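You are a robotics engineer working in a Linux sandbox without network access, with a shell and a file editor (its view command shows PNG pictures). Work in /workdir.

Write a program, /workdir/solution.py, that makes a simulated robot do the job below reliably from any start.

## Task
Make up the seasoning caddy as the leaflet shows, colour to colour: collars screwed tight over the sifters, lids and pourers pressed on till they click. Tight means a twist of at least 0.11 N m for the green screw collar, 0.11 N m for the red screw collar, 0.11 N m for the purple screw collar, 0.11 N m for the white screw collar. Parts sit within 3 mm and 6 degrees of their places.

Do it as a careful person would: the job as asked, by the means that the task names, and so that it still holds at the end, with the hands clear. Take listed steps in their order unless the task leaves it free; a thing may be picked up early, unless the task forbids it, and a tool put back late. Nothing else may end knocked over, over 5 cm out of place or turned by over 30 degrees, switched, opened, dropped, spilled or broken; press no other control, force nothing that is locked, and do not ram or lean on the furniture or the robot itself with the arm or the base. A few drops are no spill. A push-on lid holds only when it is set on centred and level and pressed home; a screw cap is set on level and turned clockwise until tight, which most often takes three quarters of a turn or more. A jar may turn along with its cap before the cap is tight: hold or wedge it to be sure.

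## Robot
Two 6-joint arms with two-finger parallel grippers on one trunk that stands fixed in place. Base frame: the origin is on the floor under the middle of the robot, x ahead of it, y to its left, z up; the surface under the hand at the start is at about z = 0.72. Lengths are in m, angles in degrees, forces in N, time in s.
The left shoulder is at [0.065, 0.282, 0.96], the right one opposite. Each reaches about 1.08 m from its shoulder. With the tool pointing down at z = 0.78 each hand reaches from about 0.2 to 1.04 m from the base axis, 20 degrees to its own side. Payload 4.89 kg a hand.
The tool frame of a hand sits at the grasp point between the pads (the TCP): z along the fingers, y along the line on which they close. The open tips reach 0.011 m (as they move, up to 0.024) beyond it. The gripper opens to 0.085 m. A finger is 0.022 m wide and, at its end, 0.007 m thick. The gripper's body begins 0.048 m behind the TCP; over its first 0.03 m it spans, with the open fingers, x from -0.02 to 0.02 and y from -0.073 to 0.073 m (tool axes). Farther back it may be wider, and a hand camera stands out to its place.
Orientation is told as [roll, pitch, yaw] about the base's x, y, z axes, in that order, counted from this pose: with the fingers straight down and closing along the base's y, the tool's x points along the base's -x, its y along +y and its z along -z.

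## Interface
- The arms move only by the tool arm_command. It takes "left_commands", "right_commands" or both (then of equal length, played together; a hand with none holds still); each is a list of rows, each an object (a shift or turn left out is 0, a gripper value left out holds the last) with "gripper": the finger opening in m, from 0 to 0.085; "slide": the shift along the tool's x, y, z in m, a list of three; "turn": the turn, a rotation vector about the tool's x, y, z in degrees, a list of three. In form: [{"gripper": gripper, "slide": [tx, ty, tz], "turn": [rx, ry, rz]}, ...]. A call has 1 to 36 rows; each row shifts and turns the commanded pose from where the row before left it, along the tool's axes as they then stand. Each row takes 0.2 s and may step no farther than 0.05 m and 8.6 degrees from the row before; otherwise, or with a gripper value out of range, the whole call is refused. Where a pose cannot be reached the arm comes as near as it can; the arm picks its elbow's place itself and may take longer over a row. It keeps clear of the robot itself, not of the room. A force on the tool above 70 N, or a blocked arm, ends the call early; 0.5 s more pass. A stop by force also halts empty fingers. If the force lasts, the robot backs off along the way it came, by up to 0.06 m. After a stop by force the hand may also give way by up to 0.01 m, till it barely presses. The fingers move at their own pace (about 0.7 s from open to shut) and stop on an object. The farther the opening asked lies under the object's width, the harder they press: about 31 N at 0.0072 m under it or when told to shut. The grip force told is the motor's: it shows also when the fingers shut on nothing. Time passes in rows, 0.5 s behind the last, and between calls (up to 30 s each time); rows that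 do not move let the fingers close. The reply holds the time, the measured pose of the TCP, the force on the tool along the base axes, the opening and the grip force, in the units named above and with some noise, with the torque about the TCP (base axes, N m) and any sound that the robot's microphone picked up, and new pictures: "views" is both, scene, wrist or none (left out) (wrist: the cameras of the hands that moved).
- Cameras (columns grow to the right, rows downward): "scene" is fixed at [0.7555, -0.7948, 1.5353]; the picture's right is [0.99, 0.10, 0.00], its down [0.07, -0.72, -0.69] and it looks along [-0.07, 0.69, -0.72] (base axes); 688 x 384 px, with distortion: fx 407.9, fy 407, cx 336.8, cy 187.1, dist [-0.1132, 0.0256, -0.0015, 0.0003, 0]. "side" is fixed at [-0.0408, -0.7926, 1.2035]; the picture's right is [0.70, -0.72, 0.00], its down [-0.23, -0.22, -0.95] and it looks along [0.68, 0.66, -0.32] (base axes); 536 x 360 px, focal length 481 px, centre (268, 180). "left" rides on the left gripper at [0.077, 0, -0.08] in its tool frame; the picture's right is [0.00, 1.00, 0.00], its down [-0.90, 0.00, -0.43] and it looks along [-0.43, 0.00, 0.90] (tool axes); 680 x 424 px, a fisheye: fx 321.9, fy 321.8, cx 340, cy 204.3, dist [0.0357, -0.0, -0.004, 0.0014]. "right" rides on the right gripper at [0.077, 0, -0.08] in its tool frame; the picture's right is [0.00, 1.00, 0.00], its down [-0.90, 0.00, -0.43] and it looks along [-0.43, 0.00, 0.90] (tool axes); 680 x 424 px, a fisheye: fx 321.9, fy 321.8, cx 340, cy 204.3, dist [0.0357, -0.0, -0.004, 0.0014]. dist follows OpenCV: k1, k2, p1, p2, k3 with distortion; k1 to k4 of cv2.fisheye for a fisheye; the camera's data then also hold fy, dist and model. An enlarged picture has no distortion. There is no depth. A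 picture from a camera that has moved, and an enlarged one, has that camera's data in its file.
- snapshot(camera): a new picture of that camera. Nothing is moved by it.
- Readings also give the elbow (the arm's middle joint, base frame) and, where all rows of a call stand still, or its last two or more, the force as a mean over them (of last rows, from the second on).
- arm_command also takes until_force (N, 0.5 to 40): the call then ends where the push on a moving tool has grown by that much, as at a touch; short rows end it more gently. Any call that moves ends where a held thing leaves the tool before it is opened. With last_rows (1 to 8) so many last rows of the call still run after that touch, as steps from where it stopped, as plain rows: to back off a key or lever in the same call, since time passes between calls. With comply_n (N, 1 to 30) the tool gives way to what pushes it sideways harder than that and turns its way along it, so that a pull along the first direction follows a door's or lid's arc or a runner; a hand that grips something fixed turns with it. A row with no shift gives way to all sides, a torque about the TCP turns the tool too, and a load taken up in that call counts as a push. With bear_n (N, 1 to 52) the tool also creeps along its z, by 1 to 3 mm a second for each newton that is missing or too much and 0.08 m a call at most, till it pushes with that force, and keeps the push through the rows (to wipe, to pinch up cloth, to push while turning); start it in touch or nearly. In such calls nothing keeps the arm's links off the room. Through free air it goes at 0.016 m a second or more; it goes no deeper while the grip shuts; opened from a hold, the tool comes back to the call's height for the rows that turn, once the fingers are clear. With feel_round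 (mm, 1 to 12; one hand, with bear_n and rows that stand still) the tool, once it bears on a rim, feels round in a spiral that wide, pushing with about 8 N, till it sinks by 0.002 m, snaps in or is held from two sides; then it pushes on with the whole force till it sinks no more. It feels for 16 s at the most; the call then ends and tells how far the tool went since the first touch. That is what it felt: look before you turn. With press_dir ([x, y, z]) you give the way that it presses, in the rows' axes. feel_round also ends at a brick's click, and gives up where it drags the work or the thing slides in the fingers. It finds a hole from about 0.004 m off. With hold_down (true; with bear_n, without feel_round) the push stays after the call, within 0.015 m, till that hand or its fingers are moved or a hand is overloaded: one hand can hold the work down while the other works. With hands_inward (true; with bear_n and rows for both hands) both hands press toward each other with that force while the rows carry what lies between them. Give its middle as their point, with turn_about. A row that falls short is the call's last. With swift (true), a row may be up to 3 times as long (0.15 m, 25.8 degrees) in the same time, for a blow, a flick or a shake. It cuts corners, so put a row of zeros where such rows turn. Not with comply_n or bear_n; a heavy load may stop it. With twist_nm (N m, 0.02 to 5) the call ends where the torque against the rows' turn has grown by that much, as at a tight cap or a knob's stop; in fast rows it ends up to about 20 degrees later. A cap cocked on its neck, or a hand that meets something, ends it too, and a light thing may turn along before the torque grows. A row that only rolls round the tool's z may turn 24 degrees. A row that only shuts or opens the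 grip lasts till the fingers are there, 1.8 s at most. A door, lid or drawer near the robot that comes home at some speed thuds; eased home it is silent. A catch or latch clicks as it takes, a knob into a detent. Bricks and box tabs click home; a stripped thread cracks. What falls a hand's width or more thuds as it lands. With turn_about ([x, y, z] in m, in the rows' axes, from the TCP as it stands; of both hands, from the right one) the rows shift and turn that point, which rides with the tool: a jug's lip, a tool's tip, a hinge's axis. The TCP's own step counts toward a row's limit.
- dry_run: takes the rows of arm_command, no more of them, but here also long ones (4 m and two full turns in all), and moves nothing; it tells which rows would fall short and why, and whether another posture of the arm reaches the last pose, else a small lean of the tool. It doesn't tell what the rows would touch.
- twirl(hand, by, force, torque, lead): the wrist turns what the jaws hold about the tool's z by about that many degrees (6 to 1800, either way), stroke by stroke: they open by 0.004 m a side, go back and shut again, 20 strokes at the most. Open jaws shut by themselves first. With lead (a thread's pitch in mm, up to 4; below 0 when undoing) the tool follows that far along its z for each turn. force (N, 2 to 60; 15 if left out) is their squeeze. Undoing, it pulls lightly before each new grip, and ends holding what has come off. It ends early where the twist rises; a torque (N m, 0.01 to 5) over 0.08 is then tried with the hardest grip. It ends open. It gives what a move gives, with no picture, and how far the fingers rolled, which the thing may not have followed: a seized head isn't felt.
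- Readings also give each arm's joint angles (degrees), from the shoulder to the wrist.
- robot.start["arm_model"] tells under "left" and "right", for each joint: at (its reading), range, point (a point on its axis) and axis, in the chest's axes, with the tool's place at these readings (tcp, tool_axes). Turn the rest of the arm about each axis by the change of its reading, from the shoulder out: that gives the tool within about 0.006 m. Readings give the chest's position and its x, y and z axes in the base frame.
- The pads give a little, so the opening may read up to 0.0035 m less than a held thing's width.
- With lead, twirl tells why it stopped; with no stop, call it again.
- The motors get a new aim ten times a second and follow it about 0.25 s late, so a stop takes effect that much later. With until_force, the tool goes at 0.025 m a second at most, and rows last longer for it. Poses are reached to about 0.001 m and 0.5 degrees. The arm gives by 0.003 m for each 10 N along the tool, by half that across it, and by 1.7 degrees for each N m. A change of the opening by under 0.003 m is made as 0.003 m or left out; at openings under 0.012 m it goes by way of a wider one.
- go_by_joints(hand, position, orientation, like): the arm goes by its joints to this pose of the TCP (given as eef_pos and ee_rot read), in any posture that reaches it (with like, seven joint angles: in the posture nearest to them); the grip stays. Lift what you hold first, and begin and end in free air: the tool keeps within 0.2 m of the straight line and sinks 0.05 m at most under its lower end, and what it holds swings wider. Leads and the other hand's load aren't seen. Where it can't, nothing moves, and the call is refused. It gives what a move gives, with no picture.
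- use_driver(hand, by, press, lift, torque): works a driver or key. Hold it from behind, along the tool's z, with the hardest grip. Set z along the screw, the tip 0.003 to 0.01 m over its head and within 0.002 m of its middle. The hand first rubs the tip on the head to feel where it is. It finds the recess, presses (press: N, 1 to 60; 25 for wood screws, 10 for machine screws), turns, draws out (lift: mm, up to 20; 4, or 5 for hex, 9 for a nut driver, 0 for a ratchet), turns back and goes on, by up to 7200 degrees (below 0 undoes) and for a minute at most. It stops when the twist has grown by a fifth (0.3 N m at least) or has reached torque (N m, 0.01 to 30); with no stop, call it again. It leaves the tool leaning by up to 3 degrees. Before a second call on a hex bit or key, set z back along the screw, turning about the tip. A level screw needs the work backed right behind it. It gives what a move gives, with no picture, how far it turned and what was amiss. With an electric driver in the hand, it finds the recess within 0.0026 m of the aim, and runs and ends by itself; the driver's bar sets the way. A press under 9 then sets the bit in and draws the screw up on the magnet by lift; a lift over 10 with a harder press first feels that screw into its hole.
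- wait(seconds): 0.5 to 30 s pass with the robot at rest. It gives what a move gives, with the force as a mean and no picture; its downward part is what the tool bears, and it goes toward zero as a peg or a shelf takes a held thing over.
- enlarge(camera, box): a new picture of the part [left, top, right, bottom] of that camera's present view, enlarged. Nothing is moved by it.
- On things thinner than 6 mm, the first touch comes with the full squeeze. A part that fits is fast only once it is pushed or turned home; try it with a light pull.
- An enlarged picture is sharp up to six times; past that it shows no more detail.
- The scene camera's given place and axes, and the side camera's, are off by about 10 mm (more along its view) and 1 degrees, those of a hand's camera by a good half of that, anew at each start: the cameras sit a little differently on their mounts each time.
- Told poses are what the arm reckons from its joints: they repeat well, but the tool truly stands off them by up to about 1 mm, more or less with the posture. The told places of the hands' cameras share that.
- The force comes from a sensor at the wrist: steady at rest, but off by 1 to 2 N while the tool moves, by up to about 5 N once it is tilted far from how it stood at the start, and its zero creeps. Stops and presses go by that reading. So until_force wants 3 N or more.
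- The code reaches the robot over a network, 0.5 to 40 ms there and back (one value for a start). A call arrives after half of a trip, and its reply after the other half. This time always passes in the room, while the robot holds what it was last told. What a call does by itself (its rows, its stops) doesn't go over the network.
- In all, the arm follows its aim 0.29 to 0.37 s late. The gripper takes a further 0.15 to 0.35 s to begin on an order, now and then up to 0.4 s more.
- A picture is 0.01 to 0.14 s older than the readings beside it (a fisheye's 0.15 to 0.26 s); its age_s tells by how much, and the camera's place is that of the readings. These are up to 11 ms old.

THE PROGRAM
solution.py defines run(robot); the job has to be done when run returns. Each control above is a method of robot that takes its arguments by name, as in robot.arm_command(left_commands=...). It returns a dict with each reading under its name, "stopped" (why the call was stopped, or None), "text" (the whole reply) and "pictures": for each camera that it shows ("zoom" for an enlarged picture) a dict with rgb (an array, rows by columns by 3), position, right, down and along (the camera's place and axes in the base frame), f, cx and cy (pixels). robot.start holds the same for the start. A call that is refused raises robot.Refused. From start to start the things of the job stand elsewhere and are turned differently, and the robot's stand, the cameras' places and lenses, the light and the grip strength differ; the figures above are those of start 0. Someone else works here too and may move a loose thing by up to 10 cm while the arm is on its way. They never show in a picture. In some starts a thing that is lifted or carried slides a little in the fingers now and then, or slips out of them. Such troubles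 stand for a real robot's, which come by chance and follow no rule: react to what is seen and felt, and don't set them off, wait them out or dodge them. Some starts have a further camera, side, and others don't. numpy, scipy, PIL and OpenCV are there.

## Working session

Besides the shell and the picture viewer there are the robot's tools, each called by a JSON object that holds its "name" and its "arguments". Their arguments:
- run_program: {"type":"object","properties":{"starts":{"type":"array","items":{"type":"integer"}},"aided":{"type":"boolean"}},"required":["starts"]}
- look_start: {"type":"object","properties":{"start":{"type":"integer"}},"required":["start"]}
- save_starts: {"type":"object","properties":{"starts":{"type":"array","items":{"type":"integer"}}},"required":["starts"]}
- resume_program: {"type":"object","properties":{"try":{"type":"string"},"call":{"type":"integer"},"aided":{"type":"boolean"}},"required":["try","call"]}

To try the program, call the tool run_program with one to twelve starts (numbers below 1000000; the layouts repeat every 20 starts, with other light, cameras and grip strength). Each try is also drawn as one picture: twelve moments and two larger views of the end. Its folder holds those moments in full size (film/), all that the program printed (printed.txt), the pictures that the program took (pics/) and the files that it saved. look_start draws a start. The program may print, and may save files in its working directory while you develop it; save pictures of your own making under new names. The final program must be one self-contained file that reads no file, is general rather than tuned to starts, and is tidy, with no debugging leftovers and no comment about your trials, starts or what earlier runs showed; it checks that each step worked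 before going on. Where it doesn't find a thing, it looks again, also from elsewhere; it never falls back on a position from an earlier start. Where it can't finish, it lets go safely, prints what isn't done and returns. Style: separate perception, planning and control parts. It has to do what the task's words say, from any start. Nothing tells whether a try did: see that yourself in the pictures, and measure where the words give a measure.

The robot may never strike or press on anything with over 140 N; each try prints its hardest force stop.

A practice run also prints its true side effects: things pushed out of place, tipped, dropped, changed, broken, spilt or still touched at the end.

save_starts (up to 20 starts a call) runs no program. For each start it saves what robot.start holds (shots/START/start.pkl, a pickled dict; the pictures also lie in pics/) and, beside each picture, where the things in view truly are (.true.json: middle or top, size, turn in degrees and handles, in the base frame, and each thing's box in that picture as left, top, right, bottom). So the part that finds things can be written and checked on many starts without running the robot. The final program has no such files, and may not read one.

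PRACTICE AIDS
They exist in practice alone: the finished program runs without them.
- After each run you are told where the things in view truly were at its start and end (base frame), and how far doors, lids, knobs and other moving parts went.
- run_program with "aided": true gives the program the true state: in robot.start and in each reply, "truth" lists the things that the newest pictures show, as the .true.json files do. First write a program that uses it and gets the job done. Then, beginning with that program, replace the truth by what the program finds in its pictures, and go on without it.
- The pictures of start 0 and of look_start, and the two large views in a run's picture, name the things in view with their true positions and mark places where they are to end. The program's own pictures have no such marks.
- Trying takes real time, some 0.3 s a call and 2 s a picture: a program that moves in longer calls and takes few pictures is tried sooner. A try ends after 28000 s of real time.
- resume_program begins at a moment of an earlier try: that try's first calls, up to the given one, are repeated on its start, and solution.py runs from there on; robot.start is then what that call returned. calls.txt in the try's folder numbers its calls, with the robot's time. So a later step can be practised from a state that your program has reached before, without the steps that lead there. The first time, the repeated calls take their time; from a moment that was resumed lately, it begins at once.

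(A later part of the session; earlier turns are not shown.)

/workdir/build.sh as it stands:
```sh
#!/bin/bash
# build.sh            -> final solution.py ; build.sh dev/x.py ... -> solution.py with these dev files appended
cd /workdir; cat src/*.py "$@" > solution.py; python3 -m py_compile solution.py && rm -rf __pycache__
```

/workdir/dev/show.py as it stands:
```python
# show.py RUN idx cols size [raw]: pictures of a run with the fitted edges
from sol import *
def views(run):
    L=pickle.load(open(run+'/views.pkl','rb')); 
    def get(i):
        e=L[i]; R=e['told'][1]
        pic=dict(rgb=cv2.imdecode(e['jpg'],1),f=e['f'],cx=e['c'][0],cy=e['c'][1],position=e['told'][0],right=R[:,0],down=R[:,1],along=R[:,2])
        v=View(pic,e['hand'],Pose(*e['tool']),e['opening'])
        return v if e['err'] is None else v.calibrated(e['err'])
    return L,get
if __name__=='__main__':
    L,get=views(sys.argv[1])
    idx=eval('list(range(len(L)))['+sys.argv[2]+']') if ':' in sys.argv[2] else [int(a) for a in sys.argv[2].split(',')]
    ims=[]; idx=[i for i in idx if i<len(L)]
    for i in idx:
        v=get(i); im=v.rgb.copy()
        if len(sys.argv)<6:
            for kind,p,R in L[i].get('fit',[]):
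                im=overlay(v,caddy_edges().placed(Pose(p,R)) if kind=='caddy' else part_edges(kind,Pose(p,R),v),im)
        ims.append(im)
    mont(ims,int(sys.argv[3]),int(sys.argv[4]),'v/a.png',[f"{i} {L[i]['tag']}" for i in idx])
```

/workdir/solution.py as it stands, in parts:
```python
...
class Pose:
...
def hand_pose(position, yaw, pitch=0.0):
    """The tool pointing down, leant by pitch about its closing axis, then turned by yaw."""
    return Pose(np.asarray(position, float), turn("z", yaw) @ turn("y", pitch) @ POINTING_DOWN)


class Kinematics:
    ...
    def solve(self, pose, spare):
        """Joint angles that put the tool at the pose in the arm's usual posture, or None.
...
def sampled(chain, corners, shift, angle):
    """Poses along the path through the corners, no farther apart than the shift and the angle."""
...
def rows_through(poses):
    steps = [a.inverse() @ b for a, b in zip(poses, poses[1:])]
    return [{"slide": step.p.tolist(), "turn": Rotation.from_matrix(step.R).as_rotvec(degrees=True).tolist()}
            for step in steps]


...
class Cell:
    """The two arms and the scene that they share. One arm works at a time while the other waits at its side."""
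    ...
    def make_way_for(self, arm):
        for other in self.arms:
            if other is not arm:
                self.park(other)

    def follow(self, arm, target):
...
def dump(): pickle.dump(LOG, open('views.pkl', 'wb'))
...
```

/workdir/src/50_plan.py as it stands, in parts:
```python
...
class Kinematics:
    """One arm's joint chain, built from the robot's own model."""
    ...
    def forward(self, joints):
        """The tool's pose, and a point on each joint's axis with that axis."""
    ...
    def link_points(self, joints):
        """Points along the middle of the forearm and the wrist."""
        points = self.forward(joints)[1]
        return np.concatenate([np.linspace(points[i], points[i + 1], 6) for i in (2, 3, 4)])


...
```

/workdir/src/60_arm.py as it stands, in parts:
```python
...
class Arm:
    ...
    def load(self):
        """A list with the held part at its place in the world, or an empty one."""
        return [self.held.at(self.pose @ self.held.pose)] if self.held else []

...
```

```bash
cd /workdir; cat src/50_plan.py
```

```text
# ======================================================================================================================
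# Planning: reach, clearance, grasps and paths
# ======================================================================================================================

POINTING_DOWN = np.diag([-1.0, 1.0, -1.0])
CARRY_HEIGHT = TABLE + 0.145  # above the tallest loose part, wherever that may have been put
LOW_CARRY_HEIGHT = TABLE + 0.04  # above the small parts, so that a slip does little harm
LOW_CARRY_BERTH = 0.05  # from tall things
CADDY_BERTH = 0.15  # from where the caddy was last seen, on the way to it with a part
FINGER_GAP = 0.004  # between an open finger and the part
TIP_HEIGHTS = {"jar": 0.040, "cruet": 0.062, "sifter": 0.0065, "collar": 0.003, "lid": 0.0028, "pourer": 0.004}
LYING_GRIPS = {"jar": 0.035, "cruet": 0.055, "sifter": 0.0095, "collar": 0.0125, "lid": 0.0113, "pourer": 0.013}
ROLLING_LEANS = np.radians((55, -35))  # a quarter turn apart; both keep the hand and its camera off the table


def hand_pose(position, yaw, pitch=0.0):
    """The tool pointing down, leant by pitch about its closing axis, then turned by yaw."""
    return Pose(np.asarray(position, float), turn("z", yaw) @ turn("y", pitch) @ POINTING_DOWN)


class Kinematics:
    """One arm's joint chain, built from the robot's own model."""

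    def __init__(self, model, chest):
        used = [i for i, axis in enumerate(model["axis"]) if np.linalg.norm(axis) > 0.5]
        self.axes = unit(np.array(model["axis"])[used] @ chest.R.T)
        self.points = chest.to_world(np.array(model["point"])[used])
        self.home = np.radians(model["at"])[used]
        self.limits = np.radians(model["range"])[used].T
        tool_axes = Rotation.from_matrix(np.array(model["tool_axes"]).T).as_matrix()
        self.tool = chest @ Pose(np.array(model["tcp"]), tool_axes)
        self.base = self.points[0]
        self.home_bearing = self.bearing(self.tool.p)

    def bearing(self, point):
        return np.arctan2(point[1] - self.base[1], point[0] - self.base[0])

    def forward(self, joints):
        """The tool's pose, and a point on each joint's axis with that axis."""
        turns = Rotation.from_rotvec(self.axes * (joints - self.home)[:, None]).as_matrix()
        frame, points, axes = Pose(np.zeros(3)), [], []
        for R, point, axis in zip(turns, self.points, self.axes):
            points.append(frame.to_world(point))
            axes.append(frame.R @ axis)
            frame = frame @ Pose(point - R @ point, R)
        return frame @ self.tool, np.array(points), np.array(axes)

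    def solve(self, pose, spare):
        """Joint angles that put the tool at the pose in the arm's usual posture, or None.

        They keep off the ends of their ranges: well with a spare of 1, not at all with 0.
        """
        joints = self.home.copy()
        swing = self.bearing(pose.p) - self.home_bearing
        joints[0] += swing * self.axes[0, 2]
        joints[-1] += wrap(pose.yaw - self.tool.yaw - swing) * np.sign(self.axes[-1, 2])
        for _ in range(25):
            tool, points, axes = self.forward(joints)
            error = np.concatenate([pose.p - tool.p, 0.3 * Rotation.from_matrix(pose.R @ tool.R.T).as_rotvec()])
            if np.linalg.norm(error) < 3e-4:
                joints[-1] = wrap(joints[-1])
                low, high = self.limits + spare * np.radians([[10, 8, 18, 10, 10, 8], [-10, -8, -8, -10, -10, -8]])
                inside = (joints > low).all() and (joints < high).all()
                return joints if inside and np.sin(joints[4]) * np.sin(self.home[4]) > 0.3 + 0.1 * spare else None
            slopes = np.vstack([np.cross(axes, tool.p - points).T, 0.3 * axes.T])
            step = slopes.T @ np.linalg.solve(slopes @ slopes.T + 1e-4 * np.eye(6), error)
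            joints += step * min(1.0, 0.4 / abs(step).max())
        return None

    def wrist_yaw(self, pose):
        """The tool's yaw, counted so that going from one such yaw to another keeps the last joint in its range."""
        reach = np.linalg.norm((pose.p - self.base)[:2])
        offset = self.axes[1] @ (self.tool.p - self.base)
        middle = self.bearing(pose.p) - np.arcsin(np.clip(offset / reach, -1, 1))
        return middle + wrap(pose.yaw - middle)

    def link_points(self, joints):
        """Points along the middle of the forearm and the wrist."""
        points = self.forward(joints)[1]
        return np.concatenate([np.linspace(points[i], points[i + 1], 6) for i in (2, 3, 4)])


def hand_points(opening):
    """Points all over the hand's surface, in the tool frame."""
    clouds = []
    for index, (low, high) in enumerate(hand_boxes(opening)):
        spacing = 0.006 if index < 4 else 0.014
        counts = np.ceil((high - low) / spacing).astype(int) + 1
        cells = np.array(list(itertools.product(*map(range, counts))))
        clouds.append(low + (high - low) * cells[((cells == 0) | (cells == counts - 1)).any(1)] / (counts - 1))
    return np.concatenate(clouds)


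class Scene:
    """What is known to be where: the caddy with the parts seated in it, the loose parts and the leaflet."""

    def __init__(self, caddy, leaflet):
        self.caddy, self.leaflet = caddy, leaflet
        self.loose = []
        self.seated = {}  # (kind, colour of the pocket) -> pose in the caddy's frame
        self.lost = []  # parts as they were last known before they fell or were missed
        self.spots = []
        self.unhandy = []  # places from which a part had to be shifted before it could be worked on
        self.span = (-LEAFLET_HALF_WIDTH, LEAFLET_HALF_WIDTH)  # how far to either side of the leaflet parts were seen

    def seated_thing(self, kind, colour):
        return Thing(kind, colour if kind != "sifter" else "grey", self.caddy @ self.seated[kind, colour])

    def seated_things(self):
        return [self.seated_thing(*place) for place in self.seated]

    def place_of(self, kind, colour):
        """Where a part is to end."""
        if kind not in BASE_OF:
            return pocket_pose(self.caddy, colour)
        return self.seated_thing(BASE_OF[kind], colour).pose.shifted(UP * SEAT_HEIGHTS[kind])

    def take_in(self, found):
        """Adds newly seen loose parts. Each replaces what was thought to lie at its place, unless that is far surer."""
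        for thing in found:
            rivals = [other for other in self.loose if thing.crowds(other, 0.03)]
            if all(str(other) == str(thing) or other.score < thing.score + 0.3 for other in rivals):
                self.loose = [thing] + [other for other in self.loose if other not in rivals]
        asides = [*self.span, *(self.leaflet.to_local(thing.middle)[1] for thing in found)]
        self.span = min(asides), max(asides)

    def seat(self, kind, colour, pose):
        """Notes a part as standing level in its place, at this pose as seen from above."""
        seat = Pose.flat(*pose.p[:2], self.place_of(kind, colour).p[2], pose.yaw)
        self.seated[kind, colour] = self.caddy.inverse() @ seat

    def unseat(self, kind, colour):
        """Counts a part as no longer in its place, and returns it as it was thought to stand there."""
        thing = self.seated_thing(kind, colour)
        del self.seated[kind, colour]
        return thing

    def loosen(self, kind, colour, proud):
        """Counts a part that sits badly in its place as a loose one that rests there, this far above its seat."""
        thing = self.unseat(kind, colour)
        self.loose.append(Thing(kind, thing.colour, thing.pose.shifted(UP * proud), 2.0))

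    def write_off(self, thing):
        """Counts a part as lost, and doubts whatever is seen in its place later."""
        self.loose = [other for other in self.loose if other is not thing]
        self.lost.append(thing)

    def doubts(self, thing):
        """How often a part of this kind has been written off at this one's place."""
        return sum(other.kind == thing.kind and np.linalg.norm(other.middle - thing.middle) < 0.02
                   for other in self.lost)

    def likeliest(self, kind, colour):
        """The loose part that is most surely of this kind and fits this colour, or None."""
        def sureness(thing):
            return thing.score - 0.3 * self.doubts(thing) - max(np.linalg.norm(thing.middle - self.caddy.p) - 0.3, 0)

        return max((thing for thing in self.loose if thing.fits(kind, colour)), key=sureness, default=None)

    def mark_spots(self, plan, bareness):
        """Notes where parts can be put down: where some lie now, and on bare table within the span that they cover."""
        sure = np.array([thing.middle for thing in self.loose if thing.score > 0.9] + [self.caddy.p])
        span = self.leaflet.to_local(sure)[:, :2]
        places = np.dstack([plan.x, plan.y, np.full_like(plan.x, TABLE)])[::8, ::8][bareness[::8, ::8] > 0.035]
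        places = np.concatenate([places, sure[:-1]])
        local = self.leaflet.to_local(places)[:, :2]
        self.spots = list(places[((local > span.min(0) + 0.02) & (local < span.max(0) - 0.02)).all(1), :2])

    def in_front_of(self, thing, eye):
        """The other parts that lie between the eye and this one, as seen from above."""
        reach = level_gap(thing.middle, eye)
        return [other for other in self.loose + self.seated_things()
                if level_gap(other.middle, eye) < reach and 0.01 < level_gap(other.middle, thing.middle) < reach]

    def ruled_out(self, point):
        """Whether no loose part can lie on the table there."""
        depth, aside, _ = self.leaflet.to_local(point)
        return (depth > LEAFLET_DEPTH or (depth > 0 and abs(aside) < LEAFLET_HALF_WIDTH)
                or (abs(self.caddy.to_local(point)[:2]) < np.add(CADDY_HALF, 0.005)).all())

    def prisms(self, things):
        """Upright obstacles as (pose, half sizes of the core, radius round the core, top)."""
        prisms = [(self.caddy, CADDY_HALF, 0.0, TABLE + CADDY_HEIGHT)]
        for thing in things:
            shape, pose = thing.shape, thing.pose
            top = thing.middle[2] + (shape.height - thing.length / 2) * abs(pose.R[2, 2]) + shape.radius * thing.slant
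            if thing.attitude == LYING or thing.leaning:
                flat = Pose.flat(*thing.middle[:2], yaw=thing.heading)
                half_length = thing.length / 2 * thing.slant + shape.radius * abs(pose.R[2, 2])
                prisms.append((flat, (half_length, shape.radius), 0.0, top))
                if thing.kind == "pourer":
                    prisms.append((flat.nudged((0.024, 0, 0, 0, 0, 0)), (0.012, 0), 0.004, top - 0.01))
            elif shape.square:
                prisms += [(pose, (0.02, 0.02), 0.004, top - 0.014), (pose, (0, 0), shape.contours[1][2] + 0.002, top)]
            elif thing.kind == "pourer":
                prisms += [(pose, (0, 0), shape.radius, pose.p[2] + POURER_CAP), (pose, (0, 0), 0.004, top)]
            else:
                prisms.append((pose, (0, 0), shape.radius, top))
        return prisms

    def clearance(self, points, target=None):
        """The least distance from the points to anything but the table and the parts that stand at the target point.

        What stands to the sides of the job's things is not known, so the table is taken to rise there like a bank.
        """
        things = [thing for thing in self.loose + self.seated_things()
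                  if target is None or level_gap(thing.middle, target) > 0.01]
        depth, aside, height = self.leaflet.to_local(points).T
        face = height * np.sin(LEAFLET_LEAN) - depth * np.cos(LEAFLET_LEAN)
        card = np.max([face, -depth, abs(aside) - LEAFLET_HALF_WIDTH, height - LEAFLET_HEIGHT], axis=0)
        bank = np.minimum(np.maximum(self.span[0] - aside, aside - self.span[1]) - 0.045, 0.25)
        least = min(card.min() - 0.003, LEAFLET_DEPTH - depth.max(), (height - bank).min())
        low, high = points.min(0), points.max(0)
        for pose, half, radius, top in self.prisms(things):
            away = np.maximum(low - pose.p, pose.p - high)[:2].max() - np.hypot(*half) - radius
            if max(away, low[2] - top) < least:
                beyond = abs(pose.to_local(points)[:, :2]) - half
                sideways = np.linalg.norm(np.maximum(beyond, 0), axis=1) + np.minimum(beyond.max(1), 0) - radius
                least = min(least, np.maximum(sideways, points[:, 2] - top).min())
        return least

    def off_caddy(self, points):
        """How far points are from the caddy, as seen from above."""
        return np.linalg.norm(np.maximum(abs(self.caddy.to_local(points)[..., :2]) - CADDY_HALF, 0), axis=-1)

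    def off_bottles(self, point):
        """How far a point is from the nearest loose jar or cruet, as seen from above."""
        return min((level_gap(point, thing.middle) - thing.shape.radius for thing in self.loose if thing.shape.square),
                   default=1.0)

    def room_for(self, chain, poses, body, target=None, spare=1.0):
        """The least clearance of the body's points and the arm's links over the tool poses; -1 if out of reach."""
        least = 1.0
        for pose in poses:
            joints = chain.solve(pose, spare)
            if joints is None:
                return -1.0
            links = self.clearance(chain.link_points(joints), target) - 0.06
            least = min(least, links, self.clearance(pose.to_world(body), target))
        return least


def roomiest(scene, chain, poses, body, target, twist=0.0):
    """These tool poses, each come to from above, as far as there is room: most room first, then the wrist nearest to
    this twist from straight."""
    ranked = []
    for pose in poses:
        lowest = pose.to_world(body)[:, 2].min()
        stops = [pose.shifted(UP * rise) for rise in (max(CARRY_HEIGHT + 0.01 - lowest, 0.07), 0.06, 0.025, 0)]
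        room = scene.room_for(chain, stops, body, target) if lowest > TABLE + 0.001 else 0
        if room > 0.002:
            ranked.append((min(room, 0.012) - 0.0012 * abs(wrap(pose.yaw - chain.bearing(pose.p) - twist)), pose))
    return [pose for _, pose in sorted(ranked, key=lambda entry: -entry[0])]


def free_spots(scene, chains):
    """Places at which to put a part down, well within the reach of these arms: most room first, and well spread."""
    def merit(spot):
        room = scene.clearance(np.array([[*spot, TABLE + 0.005]]))
        strain = sum(max(abs(np.linalg.norm(spot - chain.base[:2]) - 0.55) - 0.12, 0) for chain in chains)
        strain += max(np.linalg.norm(spot - scene.caddy.p[:2]) - 0.27, 0)
        failures = sum(level_gap(spot, place) < 0.04 for place in scene.unhandy)
        return min(room, 0.1) - 0.5 * strain - 0.03 * failures if room > 0.045 else -np.inf

    chosen = []
    for value, spot in sorted(((merit(spot), spot) for spot in scene.spots), key=lambda entry: -entry[0]):
        if value > -np.inf and all(np.linalg.norm(spot - other) > 0.05 for other in chosen):
            chosen.append(spot)
    return chosen[:12]


def grip_width(thing):
    """Where a part that rests like this is taken: an overturned sifter by its plug, all else at its widest."""
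    return 2 * (SIFTER_PLUG if (thing.kind, thing.attitude) == ("sifter", OVERTURNED) else thing.shape.radius)


def clear_opening(thing):
    return 2 * (thing.shape.radius + FINGER_GAP)


def open_hand(thing):
    """Points over the hand as it is opened to go round a part."""
    return hand_points(clear_opening(thing))


def fitting_turns(thing):
    """The turns about its own axis that leave a part as good as before."""
    return np.radians(np.arange(0, 360, 90 if thing.shape.square else 15))


def grasp_at(thing, tips, yaw, lean):
    """The tool pose that has the ends of the fingers at this point once they have closed on the part."""
    tool = hand_pose(tips, yaw, lean)
    return tool.shifted(-fingertip(grip_width(thing)) * tool.R[:, 2])


def standing_grasps(thing, lean):
    """Tool poses that take an upright or overturned part by its sides, leant by this much about the closing axis.

    Where the part itself leans, they lean with it, and only those are kept whose fingers close on the level.
    """
    level = thing.turned_about_middle(thing.settled())
    height = TIP_HEIGHTS[thing.kind] + 0.009 * abs(np.sin(lean)) - thing.length / 2
    yaws = thing.heading + np.array([0, np.pi]) if thing.leaning else thing.pose.yaw + fitting_turns(thing)
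    grasps = [grasp_at(thing, thing.middle + turn("z", yaw) @ (-0.007 * np.sin(2 * lean), 0, height), yaw, lean)
              for yaw in yaws]
    return [thing.pose @ level.pose.inverse() @ grasp for grasp in grasps]


def lying_grasp(thing, about, lean):
    """The tool pose that takes a lying part across its axis, turned from its heading and leant by these angles."""
    depth = min(thing.shape.radius - 0.0035 - 0.011 * abs(np.sin(lean)), 0.0066)
    tips = thing.pose.to_world(UP * LYING_GRIPS[thing.kind]) - UP * depth
    return grasp_at(thing, tips, thing.heading + about, lean)


def rolling_grasps(thing):
    """Grasps, each list with its lean, from which a quarter turn of the hand brings a part nearer to upright."""
    if thing.attitude == LYING:
        return [([lying_grasp(thing, np.pi * (lean < 0), lean)], lean) for lean in ROLLING_LEANS]
    return [(standing_grasps(thing, lean), lean) for lean in ROLLING_LEANS]


def ways_to_bring(thing):
    """Groups of ways to move a part that cannot be taken upright from straight above, best first.

    A way is a list of grasps and how far the hand is to pitch before it puts the part down. A part that is not upright
    is rolled over by a quarter turn; where there is no room for that, it is first laid elsewhere.
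    """
    if thing.attitude == LYING:
        shifts = [([lying_grasp(thing, about, lean) for about in (0, np.pi) for lean in np.radians(leans)], 0.0)
                  for leans in ((0,), (20, -20), (40, -35))]
    else:
        shifts = [(standing_grasps(thing, lean), 0.0) for lean in np.radians((0, 15, -15, 30, -30, 42))]
    rolls = [(grasps, -np.sign(lean) * np.pi / 2) for grasps, lean in rolling_grasps(thing)]
    half = len(shifts) // 2
    return [rolls * (thing.attitude != UPRIGHT), shifts[:half], shifts[half:]]


def setting_down(part, rest):
    """The tool pose that brings a held part to rest; a little higher if the fingers would meet the table first."""
    tool = rest.pose @ part.pose.inverse()
    return tool.shifted(UP * np.clip(TABLE + 0.0012 - tool.to_world(open_hand(part))[:, 2].min(), 0, 0.012))


def glide(chain, start, end):
    """A function from 0..1 to the poses between two, with the wrist turning the way that its range allows."""
    yaws = chain.wrist_yaw(start), chain.wrist_yaw(end)
    leans = [turn("z", -yaw) @ pose.R for yaw, pose in zip(yaws, (start, end))]
    change = Rotation.from_matrix(leans[0].T @ leans[1]).as_rotvec()

    def between(share):
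        lean = leans[0] @ Rotation.from_rotvec(share * change).as_matrix()
        return Pose(start.p + share * (end.p - start.p), turn("z", yaws[0] + share * (yaws[1] - yaws[0])) @ lean)

    return between, np.linalg.norm(end.p - start.p), abs(yaws[1] - yaws[0]) + np.linalg.norm(change)


def sampled(chain, corners, shift, angle):
    """Poses along the path through the corners, no farther apart than the shift and the angle."""
    poses = corners[:1]
    for start, end in zip(corners, corners[1:]):
        between, length, turned = glide(chain, start, end)
        poses += map(between, np.linspace(0, 1, int(max(length / shift, turned / angle)) + 2)[1:])
    return poses


def plain_routes(scene, chain, first, last):
    """Ways across between two poses: straight, bowed away from the trunk, and drawn back from the leaflet."""
    drawn_back = [pose.shifted((min(0, scene.leaflet.p[0] - 0.09 - pose.p[0]), 0, 0)) for pose in (first, last)]
    bow = glide(chain, first, last)[0](0.5)
    bow = bow.shifted((max(0, chain.base[0] + 0.45 - bow.p[0]), 0, 0))
    return [[first, last], [first, bow, last], [first, *drawn_back, last]]


def routes_round_caddy(scene, chain, first, last):
    """The ways by the caddy's corners that keep a load off the open pockets better than the straight one does."""
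    def cost(points):
        track = np.concatenate([np.linspace(a, b, 30) for a, b in zip(points, points[1:])])
        return np.linalg.norm(np.diff(track, axis=0), axis=1) @ (1 + 8 * (scene.off_caddy(track[1:]) < 0.025))

    x, y = np.add(CADDY_HALF, 0.04)
    corners = scene.caddy.to_world([(x, y, 0), (x, -y, 0), (-x, -y, 0), (-x, y, 0)])
    corners[:, 2] = max(first.p[2], last.p[2])
    ways = [[first.p, *corners[(start + step * np.arange(count)) % 4], last.p]
            for start in range(4) for step, count in ((1, 1), (1, 2), (-1, 2))]
    between = glide(chain, first, last)[0]
    routes = []
    for points in sorted((way for way in ways if cost(way) < cost([first.p, last.p]) - 0.1), key=cost)[:4]:
        lengths = np.cumsum(np.linalg.norm(np.diff(points, axis=0), axis=1))
        shares = lengths / lengths[-1]
        routes.append([first] + [Pose(point, between(share).R) for point, share in zip(points[1:], shares)])
    return routes


def begun_low(scene, chain, route, body, height, berth):
    """The route with its beginning brought down to this height, for as long as it stays this far from the caddy and
    nothing tall is near."""
    def lowered(pose):
        return pose.shifted(UP * (height - pose.p[2]))

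    def safe(pose):
        return (scene.off_caddy(pose.p) > berth and scene.off_bottles(pose.p) > LOW_CARRY_BERTH
                and scene.room_for(chain, [lowered(pose)], body, spare=0.4) > 0.008)

    if not safe(route[0]):
        return route
    for count in range(1, len(route)):
        leg = sampled(chain, route[count - 1:count + 1], 0.02, 0.2)
        reached = list(itertools.takewhile(safe, leg))
        if len(reached) < len(leg):
            return [*map(lowered, route[:count] + reached[-1:]), *reached[-1:], *route[count:]]
    return [*map(lowered, route)]


def plan_path(scene, chain, start, end, body, loaded=False):
    """Poses that lead up, across and down to the end pose, no higher than it takes to clear everything; or None."""
    sag = max(pose.p[2] - pose.to_world(body)[:, 2].min() for pose in (start, end))
    most, best = -0.003, None
    for height in CARRY_HEIGHT + sag + np.arange(0, 0.16, 0.03):
        first, last = (pose.shifted(UP * max(0, height - pose.p[2])) for pose in (start, end))
        needed = np.clip(scene.room_for(chain, [first, last], body, spare=0.4) - 0.002, 0.004, 0.02)
        routes = routes_round_caddy(scene, chain, first, last) if loaded else []
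        for route in routes + plain_routes(scene, chain, first, last):
            surplus = scene.room_for(chain, sampled(chain, route, 0.025, 0.25), body, spare=0.4) - needed
            if surplus > most:
                most, best = surplus, route
            if most >= 0:
                break
        if most >= 0:
            break
    low = LOW_CARRY_HEIGHT + sag
    berth = LOW_CARRY_BERTH if scene.off_caddy(end.p) else CADDY_BERTH
    if best and loaded and start.p[2] < low:
        best = begun_low(scene, chain, best, body, low, berth)
    if best and loaded and end.p[2] < low + 0.02 < best[-1].p[2]:
        best = begun_low(scene, chain, best[::-1], body, low, berth)[::-1]
    return best and best + [end]
```

```bash
cd /workdir; ls runs/032_start11; grep -n -i "fall short\|other arm" runs/032_start11/calls.txt | head -8; cat runs/032_start11/printed.txt | head -30; tail -5 runs/032_start11/calls.txt | cut -c1-600; cat dev/hook.py; cat dev/e14.py
```

```text
calls.txt
film
film.png
pics
printed.txt
rec_111.jpg
rec_125.jpg
rec_149.jpg
rec_175.jpg
rec_187.jpg
rec_199.jpg
rec_210.jpg
rec_229.jpg
rec_59.jpg
rec_79.jpg
s_collar.pkl
s_cruet.pkl
s_jar.pkl
s_lid.pkl
s_sifter.pkl
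s_survey.pkl
solution.py
trace.txt
views.pkl
Trying again: DROP jar green 0.02.
Trying again: DROP sifter purple 0.02.
Trying again: DROP collar white 0.05.
Trying again: DROP collar purple 0.003.
Trying again: DROP collar green 0.003.
Trying again: DROP lid purple 0.003.
Trying again: DROP lid red 0.02.
Trying again: DROP lid green 0.003.
Trying again: DROP cruet brown 0.02.
Trying again: no room to put the brown pourer down.
Trying again: no room to put the brown pourer down.
Trying again: no room to put the brown pourer down.
Trying again: no room to put the brown pourer down.
Trying again: no room to put the brown pourer down.
Trying again: no room to put the brown pourer down.
Trying again: no room to put the brown pourer down.
Trying again: no room to put the brown pourer down.
Giving up: every attempt at the brown place's pourer has failed.
The right arm could not withdraw: the right arm fell short by 50 mm.
Not done: pourer (brown), pourer (yellow).
2513 1731.0 s dry_run
2514 1732.6 s arm_command
2515 1734.1 s arm_command
2516 1735.6 s arm_command
2517 1736.5 s arm_command


# ---- dev hook
import pickle, time, sys, traceback, os
LOG = []
np.set_printoptions(suppress=True, linewidth=200)
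def mm(v): return (np.asarray(v) * 1000).round(1).tolist()
def deg(R): return Rotation.from_matrix(R).as_rotvec(degrees=True).round(1).tolist()
_OUT = open('trace.txt', 'w')
def tr(*a): print(*a, file=_OUT, flush=True)
_pic = Arm.picture
def _picture(self, box):
    v = _pic(self, box)
    f = sys._getframe(2)
    LOG.append(dict(tag=f.f_code.co_name, hand=self.hand, jpg=cv2.imencode('.jpg', v.rgb, [1, 96])[1], f=v.focus, c=v.centre,
                    told=(v.told.p, v.told.R), tool=(v.tool.p, v.tool.R), opening=v.opening, err=self.mount_error, t=self.readings['time_s']))
    return v
Arm.picture = _picture
_call = Arm.call
def _c(self, name, **k):
    r = _call(self, name, **k)
    extra = [t for t in r['text'].split('\n') if not t.startswith(('left_', 'right_', 'chest', 'time_s')) and 'joints allow' not in t]
    opts = {a: b for a, b in k.items() if not a.endswith('_commands')}
    if extra or (opts and list(opts) != ['until_force']):
        tr('   ', r['time_s'], name, opts, mm(self.pose.p), 'F', r[self.hand + '_force'], 'T', r[self.hand + '_ft_torque'], 'w', r[self.hand + '_gripper_width'], [e.replace('the force on the tool changed by as much as was asked','UF').split('; the commanded pose')[0][:400] for e in extra])
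    return r
Arm.call = _c
def _wrap(name, show):
    f = globals()[name]
    def g(*a, **k):
        r = f(*a, **k)
        if sys._getframe(1).f_code.co_name not in ('detect',): show(r, *a, **k)
        return r
    globals()[name] = g
def _note(kind, pose): LOG[-1].setdefault('fit', []).append((kind, pose.p, pose.R))
def _s1(r, thing, views, *a): _note(thing.kind, r.pose); tr(' pic', len(LOG) - 1, 'table', thing, mm(r.pose.p), 'd', mm(r.pose.p - thing.pose.p)[:2], deg(r.pose.R @ thing.pose.R.T)[2], 'q', round(r.score, 2))
def _s2(r, thing, view, *a, **k): _note(thing.kind, r.pose); tr(' pic', len(LOG) - 1, 'top', thing, mm(r.pose.p), 'd', mm(r.pose.p - thing.pose.p)[:2], deg(r.pose.R @ thing.pose.R.T)[2], 'q', round(r.score, 2))
def _s3(r, thing, view): grip = thing.pose; _note(thing.kind, view.tool @ r[0]); tr(' pic', len(LOG) - 1, 'hand', thing, mm(r[0].p), 'd', mm(r[0].p - grip.p), deg(r[0].R @ grip.R.T), 'q', round(r[1], 2), 'w', view.opening)
def _s4(r, views, guess): _note('caddy', r[0]); tr(' pic', len(LOG) - 1, 'caddy', mm(r[0].p)[:2], 'd', mm(r[0].p - guess.p)[:2], deg(r[0].R @ guess.R.T)[2], 'q', round(r[1], 2))
def _s5(r, *a): tr('calibrate', mm(r[0][:3]), np.degrees(r[0][3:]).round(2), mm(r[1].p), round(np.degrees(r[1].yaw), 2), 'q', round(r[2], 2))
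_wrap('fit_on_table', _s1); _wrap('fit_seated', _s2); _wrap('fit_in_hand', _s3); _wrap('fit_caddy', _s4); _wrap('exact_mount', _s5); _wrap('find_leaflet', lambda r, *a: tr('leaflet', mm(r[0].p), round(np.degrees(r[0].yaw), 1), 'q', round(r[1], 2)))
def dump(): pickle.dump(LOG, open('views.pkl', 'wb'))
def truth(job, word=''):
    r = job.worker.robot.snapshot(camera='scene')
    for t in r.get('truth', []):
        if word in t['name']: tr('  TRUE', t['name'], mm(t['centre']), t['yaw'], t['tilt'], mm(t['foot_top_z']))
def save_state(job, name):
    """For resume_program: prints the number of calls by the time."""
    S = dict(arms=[{k: v for k, v in a.__dict__.items() if k not in ('robot', 'readings')} for a in job.arms],
             job={k: v for k, v in job.__dict__.items() if k not in ('arms', 'worker')}, worker=job.worker.hand)
    def plain(o):
        if isinstance(o, (Pose, Thing, Scene, Kinematics, Plan)): return ('@', type(o).__name__, plain(o.__dict__))
        if isinstance(o, dict): return {k: plain(v) for k, v in o.items()}
        if isinstance(o, list): return [plain(v) for v in o]
        if isinstance(o, tuple): return tuple(plain(v) for v in o)
        return o
    pickle.dump(plain(S), open(name + '.pkl', 'wb')); tr('STATE', name, job.worker.readings['time_s'])
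def load_state(robot, path):
    def back(o):
        if isinstance(o, tuple) and len(o) == 3 and isinstance(o[0], str) and o[0] == '@':
            x = object.__new__(globals()[o[1]]); x.__dict__.update(back(o[2])); return x
        if isinstance(o, dict): return {k: back(v) for k, v in o.items()}
        if isinstance(o, list): return [back(v) for v in o]
        if isinstance(o, tuple): return tuple(back(v) for v in o)
        return o
    S = back(pickle.load(open(path, 'rb'))); job = object.__new__(Cell); job.__dict__.update(S['job']); job.arms = []
    readings = dict(robot.wait(seconds=0.5))
    for d in S['arms']:
        a = object.__new__(Arm); a.__dict__.update(d); a.robot = robot; a.readings = readings; a.aim = a.pose; a.heard = ''; job.arms.append(a)
    job.__dict__.setdefault('done', set(job.scene.seated))
    job.arms.sort(key=lambda a: a.hand != S['worker'])
    return job
def _step(name):
    f = globals()[name]
    def g(cell, *a, **k):
        tr('#', cell.worker.readings['time_s'], name, *[x.hand if isinstance(x, Arm) else (mm(x.p), round(np.degrees(x.yaw)), 'lean', round(np.degrees(np.arcsin(x.R[2, 0])))) if isinstance(x, Pose) else mm(x) if isinstance(x, np.ndarray) and x.ndim == 1 else '' if isinstance(x, np.ndarray) else x for x in a])
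        r = f(cell, *a, **k)
        if name in ('first_survey', 'survey_again', 'look_round'): tr('  loose', len(cell.scene.loose), [f"{t}{('','(l)','(o)')[t.attitude]} {t.middle[0]:.3f} {t.middle[1]:.3f} {t.score:.2f}" for t in cell.scene.loose])
        if name == 'press_top': tr('  proud', mm(r))
        if name == 'work_on' and a[1] in ('green', 'yellow') or name == 'first_survey': save_state(cell, 's_' + (a[0] if a else 'survey'))
        return r
    globals()[name] = g
for _n in ('work_on', 'take', 'put_down', 'recover', 'look_round', 'survey_again', 'first_survey', 'find_caddy', 'press_top', 'hover_over', 'square_up', 'withdraw'): _step(_n)
_run = run
def run(robot):
    try: _run(robot)
    except Exception: traceback.print_exc()
    dump()
def go_on(robot, path):
    try:
        cell = load_state(robot, '/workdir/runs/' + path)
        assemble(cell)
        withdraw(cell)
    except Exception: traceback.print_exc()
    dump()
_recover = recover
def recover(cell, setback, *a):
    n = len(LOG); pic = cell.worker.robot.enlarge(camera='scene', box=[150, 40, 560, 384])['pictures']['zoom']['rgb']
    cv2.imwrite(f'rec_{n}.jpg', pic[..., ::-1]); dump()
    return _recover(cell, setback, *a)
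# lets parts fall over their places, to see how the program goes on from there
import random
_RNG = {}
_DROPPED = set()
_line_up = line_up
def line_up(cell, colour):
    end = _line_up(cell, colour)
    arm = cell.worker; kind = arm.held.kind
    rng = _RNG.setdefault(0, random.Random(int(cell.scene.caddy.p[0] * 1e6)))
    chance = {'jar': 0.12, 'cruet': 0.2, 'sifter': 0.5, 'collar': 0.5, 'lid': 0.5, 'pourer': 0.5}[kind]
    if (kind, colour) not in _DROPPED and rng.random() < chance:
        _DROPPED.add((kind, colour))
        up = rng.choice((0.003, 0.003, 0.02, 0.05)); off = np.array([rng.gauss(0, 0.0012), rng.gauss(0, 0.0012), up])
        arm.move(arm.aim.shifted(off)); tr('DROP', kind, colour, mm(off))
        arm.set_opening(arm.held_width + 0.004); arm.robot.wait(seconds=0.5); arm.set_opening(arm.held_width - 0.009)
        raise Setback(f'DROP {kind} {colour} {up}')
    return end
_step('level_out')
```

```bash
cd /workdir; grep -n "put_down\|# .* take" runs/032_start11/trace.txt | tail -16; awk '/take right brown pourer/{f=1} f' runs/032_start11/trace.txt | cut -c1-500 | tail -32; cat dev/st.py
```

```text
274:# 1307.5 take right red lid ([666.6, -125.8, 745.1], 0, 'lean', 0)
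297:# 1370.1 take right green lid ([529.1, 148.0, 745.1], 45, 'lean', 0)
321:# 1430.8 take right brown cruet ([662.6, -264.5, 803.5], 41, 'lean', 0)
337:# 1482.8 take right yellow cruet ([598.0, -392.8, 803.5], -37, 'lean', 0)
348:# 1528.0 take left brown pourer ([625.6, 76.4, 751.3], -2, 'lean', 0)
352:# 1544.8 put_down left 0.0
355:# 1576.3 take right brown pourer ([298.1, 8.2, 746.2], 117, 'lean', 55)
359:# 1595.8 put_down right -1.5707963267948966
361:# 1595.8 put_down right
363:# 1595.8 put_down right
365:# 1595.8 put_down right
367:# 1595.8 put_down right
369:# 1595.8 put_down right
371:# 1595.8 put_down right
373:# 1595.8 put_down right
375:# 1595.8 put_down right
# 1576.3 take right brown pourer ([298.1, 8.2, 746.2], 117, 'lean', 55)
 pic 226 table brown pourer [314.9, -16.8, 734.0] d [2.1, 4.1] -0.1 q 0.77
 pic 227 table brown pourer [314.8, -16.9, 734.0] d [-0.1, -0.1] 0.3 q 0.84
 pic 228 hand brown pourer [8.5, 0.0, 33.6] d [0.2, 0.0, 0.0] [-0.0, -0.0, 0.6] q 0.73 w 0.0281
# 1595.8 put_down right -1.5707963267948966
# 1595.8 recover no room to put the brown pourer down pourer brown
# 1595.8 put_down right
# 1595.8 recover no room to put the brown pourer down pourer brown
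# 1595.8 put_down right
# 1595.8 recover no room to put the brown pourer down pourer brown
# 1595.8 put_down right
# 1595.8 recover no room to put the brown pourer down pourer brown
# 1595.8 put_down right
# 1595.8 recover no room to put the brown pourer down pourer brown
# 1595.8 put_down right
# 1595.8 recover no room to put the brown pourer down pourer brown
# 1595.8 put_down right
# 1595.8 recover no room to put the brown pourer down pourer brown
# 1595.8 put_down right
# 1595.8 withdraw
# 1595.8 put_down right
    1735.6 arm_command {} [300.1, 11.8, 838.4] F [-0.4, -0.5, -0.7] T [-0.06, -0.06, 0.09] w 0.0359 ['right hand out of reach, approached as far as the arm can: row 4 (row 4: the arm would meet the other arm; short by 0.035 m and 0.0 degrees)']
    1736.5 arm_command {} [300.1, 11.9, 838.3] F [-0.1, -0.6, -0.7] T [-0.05, -0.03, 0.06] w 0.0359 ['right hand out of reach, approached as far as the arm can: row 1 (row 1: the arm would meet the other arm; short by 0.025 m and 0.0 degrees)']
from show import *
np.set_printoptions(suppress=True,linewidth=220)
def state(path):
    G=globals()
    def back(o):
        if isinstance(o, tuple) and len(o) == 3 and isinstance(o[0], str) and o[0] == '@':
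            x = object.__new__(G[o[1]]); x.__dict__.update(back(o[2])); return x
        if isinstance(o, dict): return {k: back(v) for k, v in o.items()}
        if isinstance(o, list): return [back(v) for v in o]
        if isinstance(o, tuple): return tuple(back(v) for v in o)
        return o
    S=back(pickle.load(open(path,'rb'))); return S['job']['scene'],{a['hand']:a['chain'] for a in S['arms']}
def mm(v): return (np.asarray(v)*1000).round(1).tolist()
def leaflet_box(P):
    w=LEAFLET_HALF_WIDTH; t=np.array([np.tan(LEAFLET_LEAN),0,1])*LEAFLET_HEIGHT
    return Edges.joined([line_edges((0,-w,0),(0,w,0),60)]+[line_edges((0,s*w,0),t+(0,s*w,0),40) for s in (-1,1)]+[line_edges(t+(0,-w,0),t+(0,w,0),60)]+[line_edges((0,s*w,0),(LEAFLET_DEPTH,s*w,0),20) for s in (-1,1)]+[line_edges((LEAFLET_DEPTH,-.5,0),(LEAFLET_DEPTH,.5,0),60)]).placed(P)

def mounts(run):
    S=pickle.load(open(run+'/s_survey.pkl','rb')); return {a['hand']:a['mount_error'] for a in S['arms']}
def survey_views(run):
    L,get=views(run); err=mounts(run)
    return [get(i).calibrated(err[e['hand']]) for i,e in enumerate(L[:15])]
```

View /workdir/runs/032_start11/film.png

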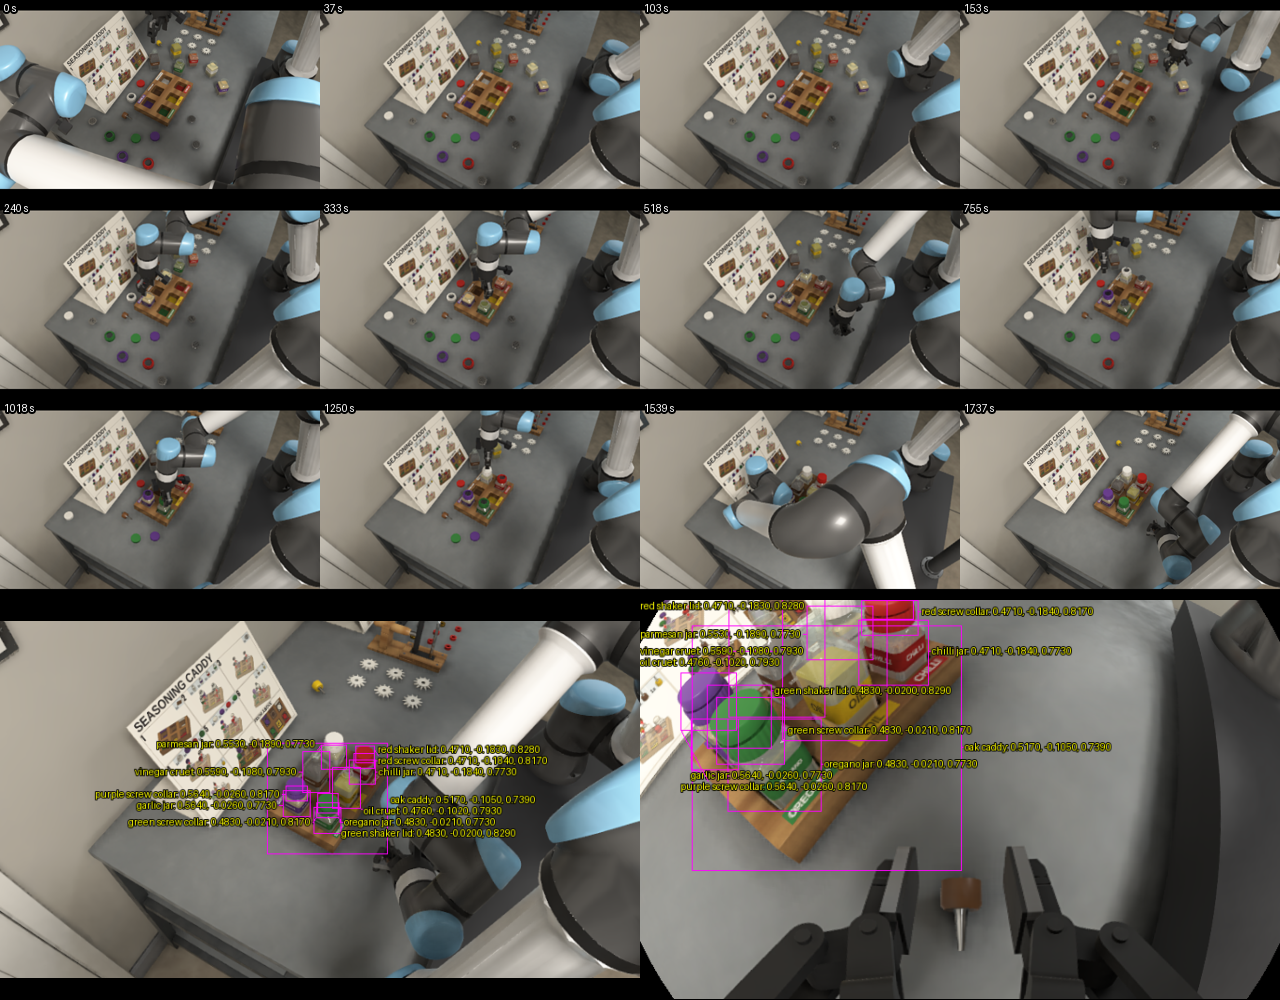

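```bash
cd /workdir; cp -r src old/src_g0; cat > dev/e15.py <<'EOF'
# dry runs near the trunk: where does the robot refuse?
def run(robot):
    cell = Cell(robot); rng = np.random.default_rng(1); out = []
    for arm in cell.arms:
        cell.make_way_for(arm)
        s = 1 if arm.hand == 'right' else -1
        cell.follow(arm, hand_pose((0.5, -0.1 * s, 1.05), 0))
        n = 0
        while n < 350:
            p = hand_pose((rng.uniform(0.24, 0.45), s * rng.uniform(-0.3, 0.3), rng.uniform(0.745, 0.8)), rng.uniform(-np.pi, np.pi), np.radians(rng.choice((0, 0, 55, 55, -35, 30))))
            mid = Pose(np.array([0.5, p.p[1], 0.97]), p.R); top = Pose(np.array([*p.p[:2], 0.97]), p.R)
            corners = [arm.aim, mid, top, p, top]
            if any(arm.chain.solve(c, 0.4) is None for c in sampled(arm.chain, corners, 0.05, 0.3)): continue
            poses = sampled(arm.chain, corners[:2], 0.15, 0.6) + sampled(arm.chain, corners[1:], 0.04, 0.6)[1:]
            if len(poses) > 37: continue
            n += 1
            t = robot.dry_run(**{arm.hand + '_commands': rows_through(poses)})['text']
            out.append((arm.hand, [(q.p, q.R) for q in poses], t))
    pickle.dump((out, {k: robot.start[k] for k in ('arm_model', 'chest position', 'chest axes')}), open('dry.pkl', 'wb'))
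    print(sum('fall short' in o[2] for o in out), len(out))
EOF
./build.sh dev/hook.py dev/e15.py; python3 -c "import ast;ast.parse(open('solution.py').read())"
```

```text
(no output)
```

{"name": "run_program", "arguments": {"starts": [11]}}

```text
start 11: the program ran to its end; ended at 40 s after 706 calls; force stops 0; side effects: none; picture: runs/033_start11/film.png
truly, at the start (base frame, m): oak caddy middle [0.518, -0.105, 0.739], turned -92.0 degrees; oregano jar middle [0.53, -0.29, 0.763], turned -87.0 degrees; steel sifter middle [0.287, 0.051, 0.725], turned -108.0 degrees; chilli jar middle [0.491, -0.384, 0.763], turned -55.0 degrees; steel sifter middle [0.354, -0.057, 0.725], turned -140.0 degrees; garlic jar middle [0.288, -0.277, 0.763], turned 130.0 degrees; steel sifter middle [0.344, 0.255, 0.725], turned -81.0 degrees; parmesan jar middle [0.376, -0.365, 0.763], turned 152.0 degrees; steel sifter middle [0.744, 0.172, 0.725], turned -54.0 degrees; oil cruet middle [0.598, -0.393, 0.783], turned 143.0 degrees; vinegar cruet middle [0.662, -0.264, 0.783], turned -49.0 degrees; green screw collar middle [0.631, 0.196, 0.731], turned 65.0 degrees; green shaker lid middle [0.529, 0.147, 0.725], turned -113.0 degrees; red screw collar middle [0.425, 0.221, 0.731], turned -51.0 degrees; red shaker lid middle [0.666, -0.126, 0.725], turned -119.0 degrees; purple screw collar middle [0.532, 0.247, 0.731], turned -80.0 degrees
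truly, at the end (base frame, m): oak caddy middle [0.518, -0.105, 0.739], turned -92.0 degrees; oregano jar middle [0.53, -0.29, 0.763], turned -87.0 degrees; steel sifter middle [0.287, 0.051, 0.725], turned -108.0 degrees; chilli jar middle [0.491, -0.384, 0.763], turned -55.0 degrees; steel sifter middle [0.354, -0.057, 0.725], turned -140.0 degrees; garlic jar middle [0.288, -0.277, 0.763], turned 130.0 degrees; steel sifter middle [0.344, 0.255, 0.725], turned -81.0 degrees; parmesan jar middle [0.376, -0.365, 0.763], turned 152.0 degrees; steel sifter middle [0.744, 0.172, 0.725], turned -54.0 degrees; oil cruet middle [0.598, -0.393, 0.783], turned 143.0 degrees; vinegar cruet middle [0.662, -0.264, 0.783], turned -49.0 degrees; green screw collar middle [0.631, 0.196, 0.731], turned 65.0 degrees; green shaker lid middle [0.529, 0.147, 0.725], turned -113.0 degrees; red screw collar middle [0.425, 0.221, 0.731], turned -51.0 degrees; red shaker lid middle [0.666, -0.126, 0.725], turned -119.0 degrees; purple screw collar middle [0.532, 0.247, 0.731], turned -80.0 degrees
81 700
```

```bash
cd /workdir; export PYTHONPATH=$PYTHONPATH:dev; cat > dev/t32.py <<'EOF'
from st import *
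import re,collections
out,start=pickle.load(open('runs/033_start11/dry.pkl','rb'))
chest=Pose(np.array(start['chest position']),np.array(start['chest axes']).T)
ch={h:Kinematics(start['arm_model'][h],chest) for h in ('left','right')}
print(ch['right'].points.round(3), ch['left'].base)
print(collections.Counter(re.sub(r'[\d.]+','#',o[2].split('\n')[0])[:200] for o in out).most_common(8))
print([o[2][:500] for o in out if 'fall short' in o[2]][:3])
rows=[]
for hand,poses,t in out:
    c=ch[hand]; other=ch['left' if hand=='right' else 'right'].base
    m=re.search(r'row (\d+): ([^;]*);',t) if 'fall short' in t else None
    first=int(m.group(1)) if m else None
    for i,(p,R) in enumerate(poses):
        if first is not None and i>first: break
        j=c.solve(Pose(p,R),0)
        if j is None: continue
        L=np.concatenate([c.link_points(j), np.linspace(c.forward(j)[1][5],p,5)])
        rows.append((i==first, m.group(2) if i==first else '', np.hypot(*(L-other)[:,:2].T).min(), np.hypot(*L[:,:2].T).min(), np.hypot(*(L-c.base)[:,:2].T)[3:].min(), np.hypot(*(c.link_points(j)-other)[:,:2].T).min()))
for why in set(r[1] for r in rows):
    A=np.array([r[2:] for r in rows if r[1]==why]); print(repr(why),len(A)); print(np.percentile(A,[0,1,10,50,90,100],axis=0).T.round(3))
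EOF
python3 dev/t32.py
```

```text
[[ 0.06  -0.42   0.96 ]
 [ 0.025 -0.286  0.96 ]
 [ 0.14  -0.392  1.376]
 [ 0.513 -0.296  1.302]
 [ 0.481 -0.173  1.302]
 [ 0.578 -0.148  1.202]] [0.0598 0.42   0.96  ]
[('every row is in reach', 619), ("right hand would fall short: row # (row #: the arm would meet the robot's body; short by # m and # degrees; another posture of the arm reaches the last pose)", 15), ("left hand would fall short: row # (row #: the arm would meet the robot's body; short by # m and # degrees; another posture of the arm reaches the last pose)", 12), ('right hand would fall short: row #, #, #, #, #, #, #, #, #, #, # (row #: the arm would meet the other arm; short by # m and # degrees; no clear posture reaches the last pose from here; it does with th', 5), ("right hand would fall short: row #, #, # (row #: the arm would meet the robot's body; short by # m and # degrees; another posture of the arm reaches the last pose)", 4), ('left hand would fall short: row #, #, #, #, #, #, #, #, # (row #: the arm would meet the other arm; short by # m and # degrees; another posture of the arm reaches the last pose)', 4), ('left hand would fall short: row #, #, #, #, #, #, #, #, #, #, #, # (row #: the arm would meet the other arm; short by # m and # degrees; no clear posture reaches the last pose from here; it does with ', 4), ('left hand would fall short: row #, #, #, #, #, #, #, #, #, #, # (row #: the arm would meet the other arm; short by # m and # degrees; no clear posture reaches the last pose from here; it does with the', 3)]
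["right hand would fall short: row 15 (row 15: the arm would meet the robot's body; short by 0.009 m and 0.0 degrees; another posture of the arm reaches the last pose)", "right hand would fall short: row 20 (row 20: the arm would meet the robot's body; short by 0.032 m and 0.0 degrees; another posture of the arm reaches the last pose)", "right hand would fall short: row 15 (row 15: the arm would meet the robot's body; short by 0.015 m and 0.0 degrees; another posture of the arm reaches the last pose)"]
'' 13294
[[0.205 0.281 0.365 0.556 0.701 0.838]
 [0.084 0.14  0.231 0.339 0.412 0.504]
 [0.007 0.046 0.149 0.306 0.48  0.627]
 [0.205 0.284 0.38  0.573 0.724 0.876]]
"the arm would meet the robot's body" 32
[[0.318 0.33  0.388 0.552 0.662 0.754]
 [0.084 0.09  0.12  0.213 0.316 0.412]
 [0.079 0.085 0.142 0.239 0.373 0.435]
 [0.318 0.33  0.388 0.552 0.716 0.817]]
'the arm would meet the other arm' 49
[[0.182 0.188 0.209 0.256 0.305 0.32 ]
 [0.143 0.165 0.205 0.224 0.252 0.276]
 [0.356 0.363 0.413 0.477 0.557 0.58 ]
 [0.182 0.188 0.209 0.261 0.307 0.351]]
```

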